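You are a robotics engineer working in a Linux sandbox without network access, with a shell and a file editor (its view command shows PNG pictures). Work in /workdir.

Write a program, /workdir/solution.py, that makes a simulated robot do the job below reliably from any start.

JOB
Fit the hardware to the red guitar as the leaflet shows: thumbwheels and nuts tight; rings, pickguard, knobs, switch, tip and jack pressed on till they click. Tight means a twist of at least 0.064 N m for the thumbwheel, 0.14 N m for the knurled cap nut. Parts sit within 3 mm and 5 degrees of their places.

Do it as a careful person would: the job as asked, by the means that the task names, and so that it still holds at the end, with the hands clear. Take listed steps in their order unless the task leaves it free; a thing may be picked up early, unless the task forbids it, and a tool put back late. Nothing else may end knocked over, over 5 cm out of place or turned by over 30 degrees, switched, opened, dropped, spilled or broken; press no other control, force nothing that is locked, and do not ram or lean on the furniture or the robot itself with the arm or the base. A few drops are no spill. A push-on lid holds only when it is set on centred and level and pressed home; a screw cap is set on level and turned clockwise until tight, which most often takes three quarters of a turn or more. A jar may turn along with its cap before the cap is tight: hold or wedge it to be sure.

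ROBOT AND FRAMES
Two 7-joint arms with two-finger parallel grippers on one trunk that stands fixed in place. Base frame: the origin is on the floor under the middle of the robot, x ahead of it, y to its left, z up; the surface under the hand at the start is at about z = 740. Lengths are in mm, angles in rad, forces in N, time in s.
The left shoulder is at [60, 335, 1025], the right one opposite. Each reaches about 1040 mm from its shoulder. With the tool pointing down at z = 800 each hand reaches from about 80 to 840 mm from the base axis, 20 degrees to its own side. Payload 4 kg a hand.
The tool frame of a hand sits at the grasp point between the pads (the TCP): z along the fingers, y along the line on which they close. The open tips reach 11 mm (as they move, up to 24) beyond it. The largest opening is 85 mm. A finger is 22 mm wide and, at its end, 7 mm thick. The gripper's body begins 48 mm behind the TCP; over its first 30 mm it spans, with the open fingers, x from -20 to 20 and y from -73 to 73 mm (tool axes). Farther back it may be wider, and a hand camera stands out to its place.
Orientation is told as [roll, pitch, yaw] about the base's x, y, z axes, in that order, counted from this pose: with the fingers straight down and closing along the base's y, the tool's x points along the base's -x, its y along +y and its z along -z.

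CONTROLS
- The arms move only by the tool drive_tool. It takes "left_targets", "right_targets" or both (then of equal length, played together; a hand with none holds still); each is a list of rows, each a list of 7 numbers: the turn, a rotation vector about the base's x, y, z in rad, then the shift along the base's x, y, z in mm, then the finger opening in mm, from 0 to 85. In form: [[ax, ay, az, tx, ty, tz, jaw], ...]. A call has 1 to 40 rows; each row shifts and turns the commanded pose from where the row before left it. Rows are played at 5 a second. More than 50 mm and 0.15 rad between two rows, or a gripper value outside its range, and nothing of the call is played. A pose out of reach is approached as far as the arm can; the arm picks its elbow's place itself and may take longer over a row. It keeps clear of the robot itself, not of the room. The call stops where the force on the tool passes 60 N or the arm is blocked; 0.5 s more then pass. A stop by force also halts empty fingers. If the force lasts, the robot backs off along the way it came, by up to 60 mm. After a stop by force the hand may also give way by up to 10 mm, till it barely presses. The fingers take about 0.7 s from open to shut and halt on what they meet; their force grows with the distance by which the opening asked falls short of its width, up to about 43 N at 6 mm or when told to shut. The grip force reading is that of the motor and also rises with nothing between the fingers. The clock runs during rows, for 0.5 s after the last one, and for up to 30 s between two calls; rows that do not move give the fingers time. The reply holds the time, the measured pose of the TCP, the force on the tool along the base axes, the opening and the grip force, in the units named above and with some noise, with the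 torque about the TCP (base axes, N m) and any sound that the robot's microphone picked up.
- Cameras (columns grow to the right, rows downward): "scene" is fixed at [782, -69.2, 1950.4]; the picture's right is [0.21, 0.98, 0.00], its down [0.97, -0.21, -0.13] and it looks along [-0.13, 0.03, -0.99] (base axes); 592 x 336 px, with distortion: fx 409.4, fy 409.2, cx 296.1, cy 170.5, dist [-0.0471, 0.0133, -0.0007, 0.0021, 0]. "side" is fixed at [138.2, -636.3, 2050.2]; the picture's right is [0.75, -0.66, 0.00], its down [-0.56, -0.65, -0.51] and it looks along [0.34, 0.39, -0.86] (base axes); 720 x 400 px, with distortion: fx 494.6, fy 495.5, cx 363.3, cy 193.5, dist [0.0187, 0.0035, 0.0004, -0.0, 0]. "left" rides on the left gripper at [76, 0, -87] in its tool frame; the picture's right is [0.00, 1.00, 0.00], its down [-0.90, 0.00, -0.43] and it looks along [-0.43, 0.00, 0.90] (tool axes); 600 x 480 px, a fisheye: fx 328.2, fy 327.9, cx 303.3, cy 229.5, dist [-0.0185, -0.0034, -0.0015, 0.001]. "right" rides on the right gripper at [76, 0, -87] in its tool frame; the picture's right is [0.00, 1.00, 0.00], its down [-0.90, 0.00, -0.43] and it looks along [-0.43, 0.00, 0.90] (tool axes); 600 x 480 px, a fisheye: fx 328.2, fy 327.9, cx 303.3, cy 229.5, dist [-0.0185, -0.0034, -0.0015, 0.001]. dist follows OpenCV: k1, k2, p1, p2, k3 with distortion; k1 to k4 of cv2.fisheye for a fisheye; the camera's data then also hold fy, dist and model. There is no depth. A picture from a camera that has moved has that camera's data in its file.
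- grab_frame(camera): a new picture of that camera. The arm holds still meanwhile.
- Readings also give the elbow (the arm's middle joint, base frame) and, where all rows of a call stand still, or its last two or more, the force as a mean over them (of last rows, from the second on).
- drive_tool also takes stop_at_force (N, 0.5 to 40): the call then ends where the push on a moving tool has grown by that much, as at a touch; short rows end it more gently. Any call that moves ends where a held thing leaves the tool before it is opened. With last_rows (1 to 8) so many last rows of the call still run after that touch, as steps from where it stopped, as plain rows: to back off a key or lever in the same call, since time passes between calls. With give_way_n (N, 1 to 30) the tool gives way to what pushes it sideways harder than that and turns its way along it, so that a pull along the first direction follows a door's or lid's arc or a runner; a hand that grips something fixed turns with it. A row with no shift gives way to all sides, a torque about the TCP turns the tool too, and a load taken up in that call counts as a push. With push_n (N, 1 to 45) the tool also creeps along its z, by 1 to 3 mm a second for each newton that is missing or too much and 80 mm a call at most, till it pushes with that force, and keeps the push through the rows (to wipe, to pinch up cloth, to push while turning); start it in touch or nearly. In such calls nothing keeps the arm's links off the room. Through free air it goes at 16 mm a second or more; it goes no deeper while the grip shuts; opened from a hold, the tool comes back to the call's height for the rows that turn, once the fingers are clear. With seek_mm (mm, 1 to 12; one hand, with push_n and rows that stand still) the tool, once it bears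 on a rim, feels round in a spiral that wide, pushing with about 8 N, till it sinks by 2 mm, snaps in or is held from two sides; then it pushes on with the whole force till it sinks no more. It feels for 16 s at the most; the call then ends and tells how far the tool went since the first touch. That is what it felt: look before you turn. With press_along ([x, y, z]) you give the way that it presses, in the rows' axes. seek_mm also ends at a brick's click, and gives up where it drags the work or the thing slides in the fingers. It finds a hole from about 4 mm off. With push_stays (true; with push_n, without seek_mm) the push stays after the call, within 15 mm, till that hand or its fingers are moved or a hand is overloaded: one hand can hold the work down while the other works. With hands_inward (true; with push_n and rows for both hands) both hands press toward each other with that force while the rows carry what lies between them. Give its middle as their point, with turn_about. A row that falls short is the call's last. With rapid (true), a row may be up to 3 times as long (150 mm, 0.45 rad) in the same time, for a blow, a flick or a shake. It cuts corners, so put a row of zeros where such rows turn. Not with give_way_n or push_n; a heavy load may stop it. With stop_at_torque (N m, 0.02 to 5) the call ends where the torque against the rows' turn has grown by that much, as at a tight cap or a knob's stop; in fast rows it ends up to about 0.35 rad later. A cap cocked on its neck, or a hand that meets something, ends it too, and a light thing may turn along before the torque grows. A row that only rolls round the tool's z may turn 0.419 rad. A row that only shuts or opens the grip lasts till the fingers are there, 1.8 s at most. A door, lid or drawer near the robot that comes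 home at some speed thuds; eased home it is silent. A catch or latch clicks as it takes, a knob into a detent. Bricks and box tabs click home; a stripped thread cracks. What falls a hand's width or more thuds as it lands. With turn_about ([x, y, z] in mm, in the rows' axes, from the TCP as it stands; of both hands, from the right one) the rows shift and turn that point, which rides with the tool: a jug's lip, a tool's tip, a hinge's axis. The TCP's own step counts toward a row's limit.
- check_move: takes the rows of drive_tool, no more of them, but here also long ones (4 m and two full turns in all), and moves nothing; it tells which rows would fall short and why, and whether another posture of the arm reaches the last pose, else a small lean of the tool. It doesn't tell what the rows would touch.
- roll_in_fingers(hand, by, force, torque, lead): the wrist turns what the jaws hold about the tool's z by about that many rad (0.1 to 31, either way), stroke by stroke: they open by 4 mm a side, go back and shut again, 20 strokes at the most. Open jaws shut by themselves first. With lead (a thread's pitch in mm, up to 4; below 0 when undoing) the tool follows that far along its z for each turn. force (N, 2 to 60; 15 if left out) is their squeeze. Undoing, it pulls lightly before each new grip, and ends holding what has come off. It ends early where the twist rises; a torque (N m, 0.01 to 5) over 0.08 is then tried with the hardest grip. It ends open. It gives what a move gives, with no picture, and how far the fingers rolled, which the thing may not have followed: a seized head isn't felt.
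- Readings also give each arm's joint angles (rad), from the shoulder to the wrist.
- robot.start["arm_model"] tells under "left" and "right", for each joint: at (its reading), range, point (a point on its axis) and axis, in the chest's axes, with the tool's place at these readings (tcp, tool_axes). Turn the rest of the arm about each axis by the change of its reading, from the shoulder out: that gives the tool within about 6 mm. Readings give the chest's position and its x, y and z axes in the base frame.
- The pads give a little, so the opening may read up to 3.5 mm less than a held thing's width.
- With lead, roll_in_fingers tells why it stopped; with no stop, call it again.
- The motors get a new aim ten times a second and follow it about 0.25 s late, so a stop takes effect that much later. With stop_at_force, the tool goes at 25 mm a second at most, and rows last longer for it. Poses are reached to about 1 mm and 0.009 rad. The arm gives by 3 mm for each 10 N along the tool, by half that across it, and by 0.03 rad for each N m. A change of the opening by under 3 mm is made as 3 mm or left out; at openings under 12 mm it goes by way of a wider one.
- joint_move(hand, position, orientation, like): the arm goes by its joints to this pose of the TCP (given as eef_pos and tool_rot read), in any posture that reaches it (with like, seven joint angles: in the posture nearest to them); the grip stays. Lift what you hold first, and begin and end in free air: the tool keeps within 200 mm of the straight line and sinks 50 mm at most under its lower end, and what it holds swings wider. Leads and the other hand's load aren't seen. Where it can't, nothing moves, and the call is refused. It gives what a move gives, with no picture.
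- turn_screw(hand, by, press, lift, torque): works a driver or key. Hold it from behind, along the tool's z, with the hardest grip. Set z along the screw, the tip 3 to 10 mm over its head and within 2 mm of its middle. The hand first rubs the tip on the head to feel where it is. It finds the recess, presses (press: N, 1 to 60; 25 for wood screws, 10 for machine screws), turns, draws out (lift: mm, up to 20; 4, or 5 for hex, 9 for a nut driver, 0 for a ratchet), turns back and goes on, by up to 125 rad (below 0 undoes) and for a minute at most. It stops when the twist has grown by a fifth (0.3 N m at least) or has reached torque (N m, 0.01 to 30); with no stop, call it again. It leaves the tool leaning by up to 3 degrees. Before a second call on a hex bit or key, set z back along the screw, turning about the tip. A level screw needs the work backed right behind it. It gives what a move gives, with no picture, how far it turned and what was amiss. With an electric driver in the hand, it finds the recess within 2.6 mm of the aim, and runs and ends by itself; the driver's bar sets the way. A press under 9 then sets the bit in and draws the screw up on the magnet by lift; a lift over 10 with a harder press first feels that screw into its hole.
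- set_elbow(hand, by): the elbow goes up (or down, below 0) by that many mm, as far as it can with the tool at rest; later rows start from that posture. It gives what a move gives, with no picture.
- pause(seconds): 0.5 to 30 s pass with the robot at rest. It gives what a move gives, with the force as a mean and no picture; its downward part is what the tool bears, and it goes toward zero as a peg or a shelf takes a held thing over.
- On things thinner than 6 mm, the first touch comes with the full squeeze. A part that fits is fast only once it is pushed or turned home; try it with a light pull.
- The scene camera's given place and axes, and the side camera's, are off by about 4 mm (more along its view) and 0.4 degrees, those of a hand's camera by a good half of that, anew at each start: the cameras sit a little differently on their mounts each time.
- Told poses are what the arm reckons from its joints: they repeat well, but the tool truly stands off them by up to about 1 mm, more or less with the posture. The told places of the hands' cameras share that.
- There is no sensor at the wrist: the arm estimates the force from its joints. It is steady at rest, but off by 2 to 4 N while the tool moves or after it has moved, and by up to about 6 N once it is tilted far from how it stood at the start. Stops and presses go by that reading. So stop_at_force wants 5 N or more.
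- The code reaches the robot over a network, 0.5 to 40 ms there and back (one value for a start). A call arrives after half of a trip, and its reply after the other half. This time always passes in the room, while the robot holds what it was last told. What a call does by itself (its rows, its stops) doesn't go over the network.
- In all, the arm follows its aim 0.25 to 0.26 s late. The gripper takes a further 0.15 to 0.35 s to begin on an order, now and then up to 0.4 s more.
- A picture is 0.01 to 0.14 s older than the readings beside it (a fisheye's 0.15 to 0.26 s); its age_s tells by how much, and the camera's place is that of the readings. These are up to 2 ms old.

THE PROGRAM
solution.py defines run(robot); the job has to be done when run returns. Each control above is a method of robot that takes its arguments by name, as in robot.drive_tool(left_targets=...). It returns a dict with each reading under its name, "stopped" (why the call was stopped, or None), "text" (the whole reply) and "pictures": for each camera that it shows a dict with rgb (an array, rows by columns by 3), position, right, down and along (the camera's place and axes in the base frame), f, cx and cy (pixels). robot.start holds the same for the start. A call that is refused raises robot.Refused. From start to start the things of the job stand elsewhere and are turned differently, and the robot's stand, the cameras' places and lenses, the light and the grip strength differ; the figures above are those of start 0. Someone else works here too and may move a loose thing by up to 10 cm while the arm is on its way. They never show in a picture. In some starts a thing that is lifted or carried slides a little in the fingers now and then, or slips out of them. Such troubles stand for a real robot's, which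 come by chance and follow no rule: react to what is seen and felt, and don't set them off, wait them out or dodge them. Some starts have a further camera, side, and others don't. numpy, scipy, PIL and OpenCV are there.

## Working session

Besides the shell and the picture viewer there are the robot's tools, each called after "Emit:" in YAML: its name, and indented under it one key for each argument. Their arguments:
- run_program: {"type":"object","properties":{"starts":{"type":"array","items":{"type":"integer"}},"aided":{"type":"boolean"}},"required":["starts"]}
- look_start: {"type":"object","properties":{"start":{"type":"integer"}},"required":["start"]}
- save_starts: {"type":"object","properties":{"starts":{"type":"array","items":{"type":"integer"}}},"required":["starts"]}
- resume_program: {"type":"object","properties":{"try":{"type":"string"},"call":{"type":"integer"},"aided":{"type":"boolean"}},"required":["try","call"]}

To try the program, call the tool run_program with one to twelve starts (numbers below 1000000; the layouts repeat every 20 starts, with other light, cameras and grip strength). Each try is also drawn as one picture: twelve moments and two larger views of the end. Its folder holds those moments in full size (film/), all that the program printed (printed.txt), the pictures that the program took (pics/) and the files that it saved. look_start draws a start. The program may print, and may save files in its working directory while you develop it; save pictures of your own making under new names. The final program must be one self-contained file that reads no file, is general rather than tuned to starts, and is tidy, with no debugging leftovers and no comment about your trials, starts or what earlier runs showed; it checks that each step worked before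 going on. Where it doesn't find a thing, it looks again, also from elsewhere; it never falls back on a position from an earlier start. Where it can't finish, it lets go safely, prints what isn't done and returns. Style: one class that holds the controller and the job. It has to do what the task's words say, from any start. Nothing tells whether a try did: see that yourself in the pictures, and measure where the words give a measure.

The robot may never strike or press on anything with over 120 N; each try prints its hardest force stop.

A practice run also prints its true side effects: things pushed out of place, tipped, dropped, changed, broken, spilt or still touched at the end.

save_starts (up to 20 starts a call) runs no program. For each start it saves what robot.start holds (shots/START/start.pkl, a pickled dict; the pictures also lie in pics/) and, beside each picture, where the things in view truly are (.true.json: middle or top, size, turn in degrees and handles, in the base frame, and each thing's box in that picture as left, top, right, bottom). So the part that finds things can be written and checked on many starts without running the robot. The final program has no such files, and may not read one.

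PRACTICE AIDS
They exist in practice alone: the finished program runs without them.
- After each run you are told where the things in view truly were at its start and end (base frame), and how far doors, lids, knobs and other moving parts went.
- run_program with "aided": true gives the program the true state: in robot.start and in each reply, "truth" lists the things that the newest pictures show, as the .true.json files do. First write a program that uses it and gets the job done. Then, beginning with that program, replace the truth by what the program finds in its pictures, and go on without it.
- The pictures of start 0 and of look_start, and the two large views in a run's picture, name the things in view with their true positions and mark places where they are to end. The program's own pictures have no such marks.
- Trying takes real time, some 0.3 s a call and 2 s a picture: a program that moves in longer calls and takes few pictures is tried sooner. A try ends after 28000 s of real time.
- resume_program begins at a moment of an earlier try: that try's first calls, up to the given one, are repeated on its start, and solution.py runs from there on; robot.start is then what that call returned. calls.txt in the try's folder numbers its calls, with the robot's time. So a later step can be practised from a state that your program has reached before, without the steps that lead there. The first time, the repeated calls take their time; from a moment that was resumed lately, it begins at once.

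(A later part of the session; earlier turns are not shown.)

Emit:
run_program:
  starts: [59,53]

```text
start 59: the program ran to its end; ended at 52 s after 40 calls; force stops 0; side effects: none; picture: runs/026_start59/film.png
truly, at the start (base frame, mm): painted guitar middle [446.0, 104.0, 773.0], turned -90.0 degrees; covered pickup middle [333.0, 612.0, 755.0], turned -65.0 degrees; twin-coil pickup middle [283.0, 440.0, 760.0], turned 1.0 degrees; slim pickup middle [373.0, 528.0, 763.0], turned 174.0 degrees; control plate middle [719.0, 448.0, 757.0], turned 98.0 degrees; saddle bridge middle [329.0, -160.0, 755.0], turned -117.0 degrees; tailpiece bar middle [511.0, -175.0, 756.0], turned -90.0 degrees; pickup ring middle [440.0, 632.0, 744.0], turned -61.0 degrees; pickup ring middle [454.0, 442.0, 752.0], turned -90.0 degrees; control knob middle [439.0, -235.0, 756.0], turned -90.0 degrees; control knob middle [427.0, -176.0, 756.0], turned -66.0 degrees; control knob middle [365.0, -383.0, 748.0], turned -142.0 degrees; pickguard middle [500.0, 511.0, 754.0], turned 179.0 degrees; thumbwheel middle [411.0, -397.0, 744.0], turned 22.0 degrees; knurled cap nut middle [327.0, -229.0, 755.0], turned 175.0 degrees; thumbwheel middle [449.0, -322.0, 752.0], turned -108.0 degrees
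truly, at the end (base frame, mm): painted guitar middle [446.0, 104.0, 773.0], turned -90.0 degrees; covered pickup middle [333.0, 612.0, 755.0], turned -65.0 degrees; twin-coil pickup middle [283.0, 440.0, 760.0], turned 1.0 degrees; slim pickup middle [373.0, 528.0, 763.0], turned 174.0 degrees; control plate middle [719.0, 448.0, 757.0], turned 98.0 degrees; saddle bridge middle [329.0, -160.0, 755.0], turned -117.0 degrees; tailpiece bar middle [511.0, -175.0, 756.0], turned -90.0 degrees; pickup ring middle [440.0, 632.0, 744.0], turned -61.0 degrees; pickup ring middle [454.0, 442.0, 752.0], turned -90.0 degrees; control knob middle [439.0, -235.0, 756.0], turned -90.0 degrees; control knob middle [427.0, -176.0, 756.0], turned -66.0 degrees; control knob middle [365.0, -383.0, 748.0], turned -142.0 degrees; pickguard middle [500.0, 511.0, 754.0], turned 179.0 degrees; thumbwheel middle [411.0, -397.0, 744.0], turned 22.0 degrees; knurled cap nut middle [327.0, -229.0, 755.0], turned 175.0 degrees; thumbwheel middle [449.0, -322.0, 752.0], turned -108.0 degrees
[2.046, -0.723, 1.239, 1.62, 0.689, 1.751, 2.381] [0.819, 0.405, -0.002, 1.485, 0.0, 1.251, 2.321]
{'at': [2.04535, -0.72257, 1.23849, 1.62001, 0.68923, 1.75004, 2.37993], 'range': [[-3.05433, 3.05433], [-2.19911, 2.19911], [-3.05433, 3.05433], [0.03491, 2.53073], [-3.05433, 3.05433], [-2.04204, 2.04204], [-3.05433, 3.05433]], 'point': [[60.0, 330.0, -128.4], [64.8, 327.5, 0.0], [134.0, 448.4, 157.8], [193.7, 569.0, 319.6], [338.4, 424.7, 360.8], [413.9, 352.8, 379.7], [413.9, 352.7, 212.3]], 'axis': [[0.0, 0.0, -1.0], [0.8895, -0.457, 0.0], [0.3022, 0.5882, 0.7501], [0.6142, 0.4816, -0.6251], [0.7132, -0.6778, 0.1785], [0.6888, 0.7249, 0.0007], [0.0008, 0.0003, -1.0]], 'slides': [False, False, False, False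, False, False, False], 'tcp': [414.0, 352.7, 70.2], 'tool_axes': [[-1.0, -0.0018, -0.0008], [-0.0018, 1.0, 0.0003], [0.0008, 0.0003, -1.0]]}

start 53: the program ran to its end; ended at 52 s after 40 calls; force stops 0; side effects: none; picture: runs/026_start53/film.png
truly, at the start (base frame, mm): painted guitar middle [448.0, 54.0, 773.0], turned -94.0 degrees; covered pickup middle [410.0, 488.0, 763.0], turned -176.0 degrees; twin-coil pickup middle [360.0, 602.0, 755.0], turned -92.0 degrees; slim pickup middle [329.0, 348.0, 763.0], turned 127.0 degrees; control plate middle [511.0, 318.0, 764.0], turned 0.0 degrees; saddle bridge middle [415.0, -223.0, 755.0], turned -108.0 degrees; tailpiece bar middle [683.0, -282.0, 748.0], turned -62.0 degrees; pickup ring middle [527.0, 583.0, 744.0], turned 106.0 degrees; pickup ring middle [454.0, 392.0, 752.0], turned -90.0 degrees; control knob middle [439.0, -285.0, 756.0], turned -90.0 degrees; control knob middle [380.0, -450.0, 748.0], turned 31.0 degrees; control knob middle [489.0, -227.0, 756.0], turned -90.0 degrees; pickguard middle [724.0, 374.0, 746.0], turned -155.0 degrees; thumbwheel middle [473.0, -450.0, 744.0], turned 76.0 degrees; knurled cap nut middle [551.0, -296.0, 755.0], turned -90.0 degrees; thumbwheel middle [320.0, -242.0, 752.0], turned 129.0 degrees
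truly, at the end (base frame, mm): painted guitar middle [448.0, 54.0, 773.0], turned -94.0 degrees; covered pickup middle [410.0, 488.0, 763.0], turned -176.0 degrees; twin-coil pickup middle [360.0, 602.0, 755.0], turned -92.0 degrees; slim pickup middle [329.0, 348.0, 763.0], turned 127.0 degrees; control plate middle [511.0, 318.0, 764.0], turned 0.0 degrees; saddle bridge middle [415.0, -223.0, 755.0], turned -108.0 degrees; tailpiece bar middle [683.0, -282.0, 748.0], turned -62.0 degrees; pickup ring middle [527.0, 583.0, 744.0], turned 106.0 degrees; pickup ring middle [454.0, 392.0, 752.0], turned -90.0 degrees; control knob middle [439.0, -285.0, 756.0], turned -90.0 degrees; control knob middle [380.0, -450.0, 748.0], turned 31.0 degrees; control knob middle [489.0, -227.0, 756.0], turned -90.0 degrees; pickguard middle [724.0, 374.0, 746.0], turned -155.0 degrees; thumbwheel middle [473.0, -450.0, 744.0], turned 76.0 degrees; knurled cap nut middle [551.0, -296.0, 755.0], turned -90.0 degrees; thumbwheel middle [320.0, -242.0, 752.0], turned 129.0 degrees
[2.103, -0.78, 1.21, 1.625, 0.738, 1.784, 2.311] [0.702, 0.262, -0.04, 1.393, 0.01, 1.485, 2.4]
{'at': [2.1033, -0.78016, 1.20899, 1.6242, 0.73845, 1.78303, 2.31012], 'range': [[-3.05433, 3.05433], [-2.19911, 2.19911], [-3.05433, 3.05433], [0.03491, 2.53073], [-3.05433, 3.05433], [-2.04204, 2.04204], [-3.05433, 3.05433]], 'point': [[60.0, 330.0, -128.4], [64.6, 327.3, 0.0], [145.3, 451.5, 149.5], [216.3, 576.5, 303.3], [349.3, 423.3, 351.4], [418.9, 346.6, 373.7], [418.8, 346.5, 206.2]], 'axis': [[0.0, 0.0, -1.0], [0.8616, -0.5077, 0.0], [0.3571, 0.606, 0.7108], [0.6425, 0.393, -0.6579], [0.658, -0.723, 0.2107], [0.7395, 0.6731, 0.0003], [0.0003, 0.0001, -1.0]], 'slides': [False, False, False, False, False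, False, False], 'tcp': [418.9, 346.6, 64.2], 'tool_axes': [[-1.0, 0.0009, -0.0003], [0.0009, 1.0, 0.0001], [0.0003, 0.0001, -1.0]]}
```

```bash
cd /workdir && cat runs/026_start59/j.txt; echo; grep ^l runs/026_start53/j.txt
```

```text
l [ 329.  560. 1001.] q [ 1.47 -0.94  1.23  1.86  0.87  1.66  2.31] model q2 0.20 twist 6.25/0.83
r [450. -40. 980.] q [ 0.64  0.47  0.01  1.46 -0.    1.21  2.51] model q2 0.56 twist 0.97/0.63
r [450. -39. 980.] q [ 0.64  0.48  0.01  1.45 -0.    1.22  2.51] model q2 0.56 twist 0.97/0.63
r [600. -40. 980.] q [ 0.5   0.79  0.03  0.87 -0.02  1.48  2.66] model q2 0.87 twist 0.77/0.48
r [ 446. -228.  930.] q [ 0.27  0.34  0.03  1.84 -0.01  0.96  2.9 ] model q2 0.42 twist 0.60/0.24
r [ 316. -228.  930.] q [ 0.34  0.09 -0.04  2.19  0.    0.86  2.76] model q2 0.12 twist 0.52/0.38
r [ 316. -399.  931.] q [ 0.17  0.06  0.46  2.23 -0.03  0.86 -2.82] model q2 0.08 twist 6.13/5.97
r [ 447. -398.  929.] q [ 0.16  0.35  0.44  1.87 -0.17  0.96 -2.79] model q2 0.40 twist 0.16/5.93
r [ 576. -398.  930.] q [ 0.12  0.46  0.39  1.72 -0.32  0.77 -2.71] model q2 0.54 twist 0.28/5.86
r [ 576. -227.  930.] q [ 0.72  0.53  0.74  1.7  -0.46  0.82 -2.96] model q2 0.55 twist 0.72/6.10
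r [ 446. -229.  930.] q [ 0.95  0.47  1.    1.86 -0.46  1.06 -2.91] model q2 0.42 twist 0.60/6.05
r [ 330. -561. 1000.] q [ 0.26  0.31  1.26  1.86 -0.32  1.21 -2.53] model q2 0.20 twist 6.25/5.67
l [451.  40. 980.] q [ 3.05 -0.83  1.77  1.48  0.81  1.48  1.86] model q2 0.56 twist 0.97/1.29
l [480.  40. 981.] q [ 3.06 -0.95  1.67  1.39  0.94  1.6   1.85] model q2 0.87 twist 0.77/1.29
l [446. 432. 929.] q [ 2.01 -1.08  1.39  1.87  1.05  1.59  2.35] model q2 0.42 twist 0.09/0.80
l [316. 432. 931.] q [ 1.73 -1.03  1.16  2.22  0.91  1.53  2.23] model q2 0.11 twist 6.04/0.91
l [316. 602. 929.] q [ 1.48 -1.23  1.19  1.94  1.11  1.77  2.75] model q2 0.35 twist 5.78/0.39
l [446. 601. 930.] q [ 1.8  -1.23  1.34  1.63  1.22  1.77  2.78] model q2 0.58 twist 6.05/0.36
l [576. 602. 930.] q [ 1.93 -1.28  1.35  1.47  1.38  1.57  2.83] model q2 0.69 twist 6.09/0.31
l [575. 432. 930.] q [ 2.14 -1.21  1.36  1.72  1.36  1.53  2.37] model q2 0.55 twist 0.19/0.77
l [446. 432. 930.] q [ 2.04 -1.16  1.31  1.86  1.1   1.68  2.29] model q2 0.42 twist 0.09/0.85
l [ 330.  560. 1000.] q [ 1.51 -1.02  1.16  1.86  0.92  1.75  2.23] model q2 0.20 twist 6.25/0.91

l [330. 560. 999.] q [ 1.5  -1.    1.18  1.86  0.91  1.72  2.25] model q2 0.20 twist 6.25/0.89
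l [450.  40. 979.] q [ 3.06 -0.87  1.71  1.48  0.86  1.53  1.81] model q2 0.56 twist 0.97/1.33
l [480.  42. 980.] q [ 3.06 -0.94  1.67  1.39  0.93  1.59  1.85] model q2 0.87 twist 0.77/1.29
l [449. 382. 930.] q [ 2.12 -1.04  1.41  1.89  1.02  1.54  2.23] model q2 0.41 twist 0.20/0.91
l [319. 382. 930.] q [ 1.86 -0.97  1.17  2.25  0.87  1.47  2.08] model q2 0.08 twist 6.19/1.06
l [319. 552. 930.] q [ 1.54 -1.2   1.17  2.04  1.05  1.73  2.58] model q2 0.28 twist 5.84/0.56
l [449. 552. 930.] q [ 1.85 -1.2   1.35  1.7   1.16  1.73  2.65] model q2 0.53 twist 6.13/0.49
l [578. 552. 930.] q [ 1.98 -1.25  1.36  1.55  1.36  1.55  2.69] model q2 0.64 twist 6.19/0.46
l [579. 382. 930.] q [ 2.24 -1.17  1.39  1.73  1.34  1.51  2.26] model q2 0.54 twist 0.32/0.88
l [449. 383. 930.] q [ 2.14 -1.13  1.32  1.89  1.08  1.64  2.18] model q2 0.41 twist 0.20/0.96
l [ 330.  561. 1000.] q [ 1.52 -1.03  1.15  1.86  0.93  1.76  2.24] model q2 0.20 twist 6.25/0.91
```

```bash
cd /workdir && ls && wc -l src/*.py && cat build.sh
```

```text
base.py
build.sh
cal1.py
cal2.py
cal3.py
cal4.py
cal5.py
cal6.py
cam.py
corr13.pkl
dbg.py
dev.py
lg.sh
mont.py
o1.py
o10.py
o11.py
o12.py
o2.py
o3.py
o4.py
o5.py
o6.py
o7.py
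o8.py
o9.py
p1.py
pics
prep.py
q1.py
q2.py
r1.py
r2.py
r3.py
r4.py
r5.py
r6.py
r7.py
r8.py
r9.py
runs
shots
solution.py
src
start0
t1.py
t2.py
t3.py
v
x1.py
  210 src/a_geom.py
  140 src/b_see.py
  235 src/c_parts.py
   64 src/ca_tint.py
  325 src/cb_find.py
   56 src/d_arm.py
  300 src/e_plan.py
  533 src/f_job.py
 1863 total
#!/bin/bash
# ./build.sh      -> final solution.py ; ./build.sh dbg [extra.py] -> with debug wrapper
cd /workdir
cat src/a_geom.py src/b_see.py src/c_parts.py src/ca_tint.py src/cb_find.py src/d_arm.py src/e_plan.py src/f_job.py > solution.py
if [ "$1" = dbg ]; then cat dbg.py $2 >> solution.py; fi
python -m pyflakes solution.py 2>/dev/null; python -c "import ast;ast.parse(open('solution.py').read())"
```

```bash
cd /workdir && sed -n 1,420p src/f_job.py
```

```text
class GuitarJob:
    """Drives one hand at a time, keeps a map of the table, and fits the parts in the leaflet's order.

    A step that goes wrong raises RuntimeError; the part is then looked for and taken anew."""

    def __init__(self, robot):
        self.robot, self.state = robot, robot.start
        self.hand, self.aim, self.jaw = None, None, 85.0
        self.mounts = {}
        self.guitar = self.cells = self.table = self.clutter = self.free = None
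        self.loose, self.fitted = [], []
        self.load = self.last_seen = None
        self.clicked = False

    # The job

    def run(self):
        try:
            self.survey()
            for number, step in enumerate(STEPS, 1):
                self.install(step)
                print(f"{number} of {len(STEPS)}: the {step.name} is fitted")
        except (RuntimeError, LookupError, self.robot.Refused) as trouble:
            print(f"Not done ({trouble}):", ", ".join(step.name for step in STEPS[len(self.fitted):]))
        self.finish()

    def install(self, step):
        """Fits one part; where it lies badly for that, it is first set down in a better way."""
        troubles = 0
        for _ in range(16):
            try:
                if self.load:
                    self.put_aside()
                thing = self.locate(step.name)
                scene, seat = self.scene(thing), self.seat(step)
                plan = best_fitting(thing.name, thing.pose, seat, scene)
                if plan:
                    self.take_hold(thing, plan)
                    self.clicked = not self.lift(length((thing.pose - seat)[:2, 3]) < 3)
                    if not self.clicked:
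                        self.put_on(step)
                    self.confirm(step, self.pose() @ self.load.held, self.fasten(step))
                    return
                plan = plan_staging(thing.name, thing.pose, seat, scene, troubles)
                if not plan:
                    raise RuntimeError("the hands can't get at it")
                self.take_hold(thing, plan)
                self.lift(False)
                self.set_down(plan.spot)
            except (RuntimeError, self.robot.Refused) as trouble:
                print(f"The {step.name}: {trouble}")
                troubles += 1
        raise RuntimeError(f"the {step.name} could not be fitted")

    def finish(self):
        """Sets down what is still held and takes the hand away."""
        try:
            if self.load:
                self.put_aside()
            self.park()
        except (RuntimeError, self.robot.Refused) as trouble:
            print(f"The hand could not be cleared: {trouble}")

    # The map

    def ground(self):
        """The heights of the table, the boards and the guitar's body."""
        def outline(points):
            return carry(self.guitar, np.pad(points, ((0, 0), (0, 1))))

        ground = fill(self.table.copy(), self.cells, outline(GUITAR_OUTLINE), TABLE + BODY)
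        for hollow in (*CAVITIES.values(), NECK_POCKET):
            fill(ground, self.cells, outline(hollow), TABLE + BODY - HOLLOW)
        return ground

    def scene(self, but=None):
        heights = np.maximum(self.ground(), np.where(self.clutter > 0, self.clutter, -np.inf))
        stamp(heights, self.cells, POSTS + PEGS, self.guitar)
        for shape, pose in self.things(but):
            stamp(heights, self.cells, shape.solids, pose)
        return scene_of(self.cells, heights)

    def things(self, but=None, near=None):
        """The shapes and poses of the known parts, or of those near a point."""
        things = [(SHAPES[part.name], self.guitar @ part.pose) for part in self.fitted]
        things += [(SHAPES[thing.name], thing.pose) for thing in self.loose if thing is not but]
        return [(shape, pose) for shape, pose in things if near is None or length(pose[:3, 3] - near) < shape.radius + 70]

    def enter(self, name, pose):
        """Puts a part that the hand has let go of on the map, as the one to go on with."""
        self.loose.append(SimpleNamespace(name=name, pose=settled(name, pose), sure=2.0, rivals=[]))

    def on_guitar(self, thing):
        middle = carry(thing.pose, SHAPES[thing.name].middle)
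        return look_up(self.ground(), self.cells, middle[None])[0] > TABLE + BOARD

    def guitar_shape(self):
        """A model of the guitar with what has been fitted to it."""
        bare = guitar_model([part.name for part in self.fitted])
        return above(joined([(bare, np.eye(4))] + [(SHAPES[part.name], part.pose) for part in self.fitted]), -0.2)

    def carrier(self, step):
        return next((part for part in self.fitted if part.name == step.on), None)

    def seat(self, step):
        return self.guitar @ (self.carrier(step).pose @ step.seat if step.on else step.seat)

    # Looking

    def look(self):
        """A calibrated view from the working hand, which is at rest."""
        view = make_view(self.robot.grab_frame(camera=self.hand)["pictures"][self.hand])
        view.tool = self.aim = self.pose()
        place_view(view, view.tool @ self.mounts[self.hand] if self.hand in self.mounts else view.told)
        gripper_shade(view, view.tool, self.width())
        read_tints(view)
        return view

    def look_at(self, point, heading, distance):
        hands = sorted(SIDE, key=lambda hand: length(point[:2] - (60, 335 * SIDE[hand])) - 120 * (hand == self.hand))
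        scene = self.scene()
        for hand in hands:
            pose = plan_view(hand, point, heading, distance, self.mounts[hand], scene)
            if pose is not None:
                self.use(hand)
                self.travel(pose)
                return self.look()
        raise RuntimeError("it is out of the cameras' reach")

    def survey(self):
        """Looks over the table, calibrates both hand cameras, and maps the guitar, the boards and the parts."""
        self.use("left")
        self.use("right")
        shape, views = guitar_model(), []
        for x, y in ((450, -40), (600, -40), (450, 100), (450, -180)):
            self.move(tool((x, y, 980)))
            guitar, share = find_guitar([self.look()], shape)
            if share > 0.45:
                break
        else:
            raise RuntimeError("the guitar was not found")
        for hand in ("right", "left"):
            self.use(hand)
            views += self.sweep(guitar[:2, 3])
        self.guitar, _ = find_guitar(views, shape)
        self.cells = grid(self.guitar[:2, 3] - (300, 740), self.guitar[:2, 3] + (460, 740), 2)
        self.table, self.clutter, self.free = find_ground(views, self.cells, self.guitar)
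        self.discover(views, self.ground() <= TABLE + BOARD)

    def sweep(self, middle):
        """Views of the working hand's half of the table; the finger pads in them calibrate its camera."""
        side, views = SIDE[self.hand], []
        poses = [tool((x, 40 * side, 980)) for x in (450, 600)]
        poses += [tool((middle[0] + x, middle[1] + y * side, 930), 0, 0.25 * (x > 0))
                  for x, y in ((0, 330), (-130, 330), (-130, 500), (0, 500), (130, 500), (130, 330))]
        for pose in poses:
            self.move(pose)
            views.append(self.look())
        self.move(poses[2])
        told = inverse(views[0].tool) @ views[0].told
        mount, share = camera_mount(views[2:], told, self.width())
        self.mounts[self.hand] = mount if share > 0.5 else told
        for view in views:
            place_view(view, view.tool @ self.mounts[self.hand])
            gripper_shade(view, view.tool, self.width())
            read_tints(view)
        return views

    def discover(self, views, where, sought=None):
        """Adds the parts that some views show on some cells to the map; on the guitar only the sought kind counts."""
        names = {step.name for step in STEPS[len(self.fitted):]}
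        views = [without(view, self.things()) for view in views]
        for readings in find_parts(views, names, self.cells, self.ground(), self.free & where):
            thing = readings[0]
            thing.rivals = readings[1:4]
            if thing.name == sought or not self.on_guitar(thing):
                self.loose.append(thing)
            self.clutter[shadow(self.cells, thing.name, thing.pose, 10) & self.free] = 0

    def search_near(self, name, heading):
        """Looks for a part around the place where it was last seen."""
        middle, self.last_seen = self.last_seen, None
        views = [self.look_at(middle, heading + by, 260) for by in all_round(3)]
        self.discover(views, np.linalg.norm(self.cells.places - middle[:2], axis=2) < 170, name)

    def search_table(self, name, heading, afresh):
        """Looks for a part all over the table, and perhaps maps all loose parts anew."""
        places = ((0, 100), (-130, 300), (-130, 480), (20, 480), (170, 480), (170, 300), (20, 300))
        points = [self.guitar[:3, 3] + (x, side * y, -BODY) for side in (-1, 1) for x, y in places]
        views = [self.look_at(point, heading + number, 280) for number, point in enumerate(points)]
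        if afresh:
            self.loose = []
        self.discover(views, True, name)

    def locate(self, name):
        """A loose part of a kind, seen from close by; a missing one is looked for from ever new sides."""
        def may_be(thing):
            return any(reading.name == name and reading.sure > 0.6 * thing.sure for reading in [thing] + thing.rivals)

        for number in range(6):
            if self.last_seen is not None and number % 3 < 2:
                self.search_near(name, 1.0 * number)
            elif number:
                self.search_table(name, 2.0 * number, number > 3)
            while doubted := list(filter(may_be, self.loose)):
                thing = self.inspect(max(doubted, key=lambda thing: thing.sure * (thing.name == name)))
                if thing and thing.name == name:
                    return thing
        raise LookupError(f"no {name} is to be seen")

    def inspect(self, thing):
        """Looks at a loose thing from two sides and corrects the map; returns what lies there, if anything."""
        middle = carry(thing.pose, SHAPES[thing.name].middle)
        axis = thing.pose[:2, 2] if abs(thing.pose[2, 2]) < 0.7 else (middle[:2] - (60, np.sign(middle[1]) * 335))[::-1] * (1, -1)
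        distance = 125 + 0.8 * SHAPES[thing.name].radius
        views = [self.look_at(middle, np.arctan2(axis[1], axis[0]) + by, distance) for by in (0, PI)]
        self.loose = [other for other in self.loose if other is not thing]
        ground, others = self.ground(), self.things(near=middle)
        readings = [examine(guess.name, pose, views, self.cells, ground, others)
                    for guess in [thing] + thing.rivals for pose in variants(guess, guess is thing, self.cells, ground)]
        if max(reading.sure for reading in readings) < 0.3:
            near = np.linalg.norm(self.cells.places - middle[:2], axis=2) < SHAPES[thing.name].radius + 25
            names = {step.name for step in STEPS[len(self.fitted):]}
            readings += sum(find_parts([without(view, others) for view in views], names, self.cells, ground, near), [])
        best = max(readings, key=lambda reading: reading.sure)
        if best.sure < 0.13:
            self.last_seen = middle
            return None
        best = max((reading for reading in readings if reading.name == best.name),
                   key=lambda reading: reading.sure * bore_odds(reading.name, reading.pose, views))
        best.pose, best.rivals = settled(best.name, best.pose), []
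        self.report = sorted(readings, key=lambda reading: -reading.sure)
        self.loose.append(best)
        return best

    def sight_guitar(self, view, others):
        """Corrects the guitar's pose from a close view; tells whether the view shows it there."""
        shape = self.guitar_shape()
        pose, share = fit(shape, self.guitar, [view], (0.002, 0.002, 0.01, 2, 2, 0.5), (5, 3, 2, 2), others)
        if share < 0.3:
            starts = [shifted(self.guitar, (x, y, 0)) for x in (-6, 0, 6) for y in (-6, 0, 6)]
            pose, share = max((fit(shape, start, [view], (0.002, 0.002, 0.04, 6, 6, 0.5), (10, 6, 4, 3, 2, 2), others)
                               for start in starts), key=lambda result: result[1])
        if share > 0.25:
            self.guitar = level(*pose[:3, 3], yaw_of(pose)) if tilt_of(pose) > 0.008 else pose
        return share > 0.25

    def sight_load(self, view):
        """Corrects the held part's pose in the hand; tells how far it lies from where it was gripped."""
        load, shape = self.load, SHAPES[self.load.name]
        gripped = view.tool @ load.gripped
        spread = (0.03, 0.03, 0.03 if load.hold.across is not None else 0.001, 1, 1, 0.5)
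        fits = [fit(shape, view.tool @ load.held, [view], spread, (5, 4, 3, 2, 2), expected=gripped)]
        fits += [fit(shape, view.tool @ frame((x, 0, z)) @ load.gripped, [view], (0.1, 0.1, spread[2], 3, 3, 3))
                 for x, z in ((-6, -5), (-3, -2), (0, 4), (3, 2), (6, 5))]
        merits = [share * np.prod(np.add(likeness(shape, pose, [view]), (0.1, 0.2))) for pose, share in fits]
        merits[0] *= 1.2
        pose, share = fits[np.argmax(merits)]
        load.held = inverse(view.tool) @ pose
        ends = np.vstack([(0, 0, 0), shape.middle])
        return np.linalg.norm(carry(pose, ends) - carry(gripped, ends), axis=1).max(), share

    # Handling

    def take_hold(self, thing, plan):
        """Checks from above that a part still lies there, and grips it."""
        shape, hold = SHAPES[thing.name], plan.hold
        self.use(plan.hand)
        over = shifted(thing.pose @ plan.grasp, 40 * UP)
        self.travel(shifted(over, max(8 - hand_room(self.scene(), over, 85, 85, True), 0) * UP))
        view, others = self.look(), self.things(thing, thing.pose[:3, 3])
        if examine(thing.name, thing.pose, [view], self.cells, self.ground(), others).sure < 0.05:
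            raise RuntimeError("it is no longer where it was seen")
        pose, _ = fit(shape, thing.pose, [view], (0.002, 0.002, 0.03, 1.5, 1.5, 0.1), (5, 4, 3, 2, 2), others)
        grasp = pose @ plan.grasp
        way_in = unit(UP - grasp[2, 1] * grasp[:3, 1])
        self.move(shifted(grasp, 36 * way_in), plan.opening)
        self.move(grasp, step=5, stop_at_force=9)
        if length(self.pose()[:3, 3] - grasp[:3, 3]) > 2.5:
            self.move(shifted(grasp, 36 * way_in), step=10)
            raise RuntimeError("the fingers met something on their way to it")
        self.grip(0)
        if not hold.width - 4.5 < self.width() < plan.width + 2.5:
            self.grip(plan.opening)
            raise RuntimeError("the fingers did not close on it")
        held = squeezed(hold, pose, self.pose()) if self.width() < hold.width + 2.5 else inverse(self.pose()) @ pose
        self.load = SimpleNamespace(name=thing.name, hold=hold, held=held, gripped=held, width=self.width())
        self.loose = [other for other in self.loose if other is not thing]

    def lift(self, seated):
        """Lifts the gripped part with a light pull; tells whether it came. Only a seated one may hold fast."""
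        start = self.aim
        self.move(shifted(start, 10 * UP), step=2.5, settle=0, stop_at_force=10)
        if not self.state["stopped"]:
            return True
        self.move(start, step=2.5)
        if not seated:
            self.enter(self.load.name, self.pose() @ self.load.held)
            self.let_go(8)
            raise RuntimeError("it is caught on something")
        return False

    def set_down(self, pose):
        """Lowers the held part to a pose on a flat top and lets go of it."""
        self.travel(shifted(pose @ inverse(self.load.held), 18 * UP))
        self.sight_load(self.look())
        self.move(shifted(self.aim, -21 * UP), step=2, settle=0, stop_at_force=6)
        name, pose = self.load.name, self.pose() @ self.load.held
        self.let_go(10)
        self.enter(name, pose)

    def put_aside(self):
        """Sets the held part down on the nearest free place."""
        load, scene = self.load, self.scene()
        for lean in KINDS[load.name].lies:
            rest = laid_down(load.name, load.held, lean)
            places = [] if rest is None else spots(self.hand, load.name, load.hold, load.held, rest, scene, self.aim[:3, 3], self.hand)
            if places:
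                return self.set_down(places[0])
        raise RuntimeError("there is no place to set it down")

    def let_go(self, spare):
        """Takes the push off, opens the fingers a little and draws them up."""
        width, self.load = self.width(), None
        self.ease()
        self.grip(width + spare)
        self.aim = self.pose()
        self.move(shifted(self.aim, 30 * UP), step=10, settle=0)

    def over(self, step, height):
        """The hand pose near its present one that holds the part at a height above its seat."""
        load, seat = self.load, self.seat(step)
        repeats = KINDS[load.name].repeats
        yaw = yaw_of(inverse(seat) @ self.aim @ load.held)
        return seat @ level(0, 0, height, round(yaw / repeats) * repeats if repeats else yaw) @ inverse(load.held)

    def height(self, step):
        return (inverse(self.seat(step)) @ self.pose() @ self.load.held)[2, 3]

    def put_on(self, step):
        """Brings the held part over its seat, lines it up by sight and lowers it till it rests there."""
        fits = FITS[step.name]
        poses, costs = seatings(self.hand, step.name, self.load.held, self.seat(step), self.scene())
        self.travel(shifted(poses[costs.argmin()], (fits.entry + 10) * UP))
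        for _ in range(3):
            for height in (fits.entry + 4, fits.entry + 2):
                self.line_up(step)
                self.move(self.over(step, height), step=10)
            self.move(self.over(step, fits.rest - 5), step=2, settle=0, stop_at_force=7)
            self.push(6)
            caught = fits.rest + min(0.55 * (fits.entry - fits.rest), 2) if fits.click is None else fits.entry - 2.5
            if self.height(step) > caught:
                self.push(10, seek_mm=3)
            if self.height(step) < caught:
                return
            self.ease()
            self.move(self.over(step, fits.entry + 8), step=5)
        raise RuntimeError("it does not go onto its seat")

    def line_up(self, step):
        """Sights the held part and what it goes onto in one picture."""
        view = self.look()
        slid, share = self.sight_load(view)
        if slid > 2 or share < 0.2 or abs(self.width() - self.load.width) > 2:
            raise RuntimeError("it has slid in the fingers")
        others = [(SHAPES[step.name], view.tool @ self.load.held)]
        if not self.sight_guitar(view, others):
            self.move(shifted(self.aim, 160 * UP))
            guitar, share = find_guitar([self.look()], self.guitar_shape())
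            self.guitar = guitar if share > 0.35 else self.guitar
            raise RuntimeError("the guitar is no longer where it was seen")
        if step.on:
            part = self.carrier(step)
            shape = above(SHAPES[part.name], -part.pose[2, 3] - 0.2)
            pose, share = fit(shape, self.guitar @ part.pose, [view], (0.001, 0.001, 0.004, 0.5, 0.5, 0.05), (3, 2, 2),
                              others + [thing for thing in self.things(near=self.seat(step)[:3, 3]) if thing[0] is not SHAPES[part.name]])
            if share > 0.25:
                part.pose = inverse(self.guitar) @ pose

    def fasten(self, step):
        """Makes the held part fast on its seat and lets go of it; tells whether it was felt or heard to be."""
        fits = FITS[step.name]
        if fits.torque:
            return self.screw_down(step)
        if fits.click is not None:
            return self.press_home(step)
        self.let_go(7)
        return True

    def screw_down(self, step):
        """Turns the part down its thread till it has twice stood well over the twist that makes it tight."""
        fits, seat = FITS[step.name], self.seat(step)
        rise = self.pose()[2, 3] - seat[2, 3] - self.height(step)
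        to_go, stops = min(self.height(step), fits.rest), 0
        self.ease()
        self.load = None
        for _ in range(8):
            self.hear(self.robot.roll_in_fingers(hand=self.hand, by=min(25.0, 2 * PI * max(to_go, 0) / PITCH + 6),
                                                 force=15, torque=fits.torque, lead=PITCH))
            self.aim, self.jaw = self.pose(), self.width()
            to_go -= PITCH * float(self.state.get("fingers rolled", 0)) / (2 * PI)
            stopped = self.state["stopped"] or ""
            stops += ("twist" in stopped or "too hard" in stopped) and to_go < 1
            if stops == 2 or to_go < -4 or "nothing" in stopped:
                break
            self.move(tool(seat[:3, 3] + (rise + max(to_go, 0)) * UP, lean_and_spin(self.aim)[1]), step=5)
        self.move(shifted(self.aim, 30 * UP), step=10, settle=0)
        return stops == 2

    def press_home(self, step):
        """Presses harder and harder till the part clicks: in the grip, and failing that with the fingertips."""
        for force in (14, 20, 26, 32):
            if not self.clicked:
                self.push(force)
        self.let_go(7)
        if not self.clicked:
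            opening, seat = FITS[step.name].click, self.seat(step)
            top = seat[2, 3] + SHAPES[step.name].skin[:, 2].max() + fingertip(opening)
```

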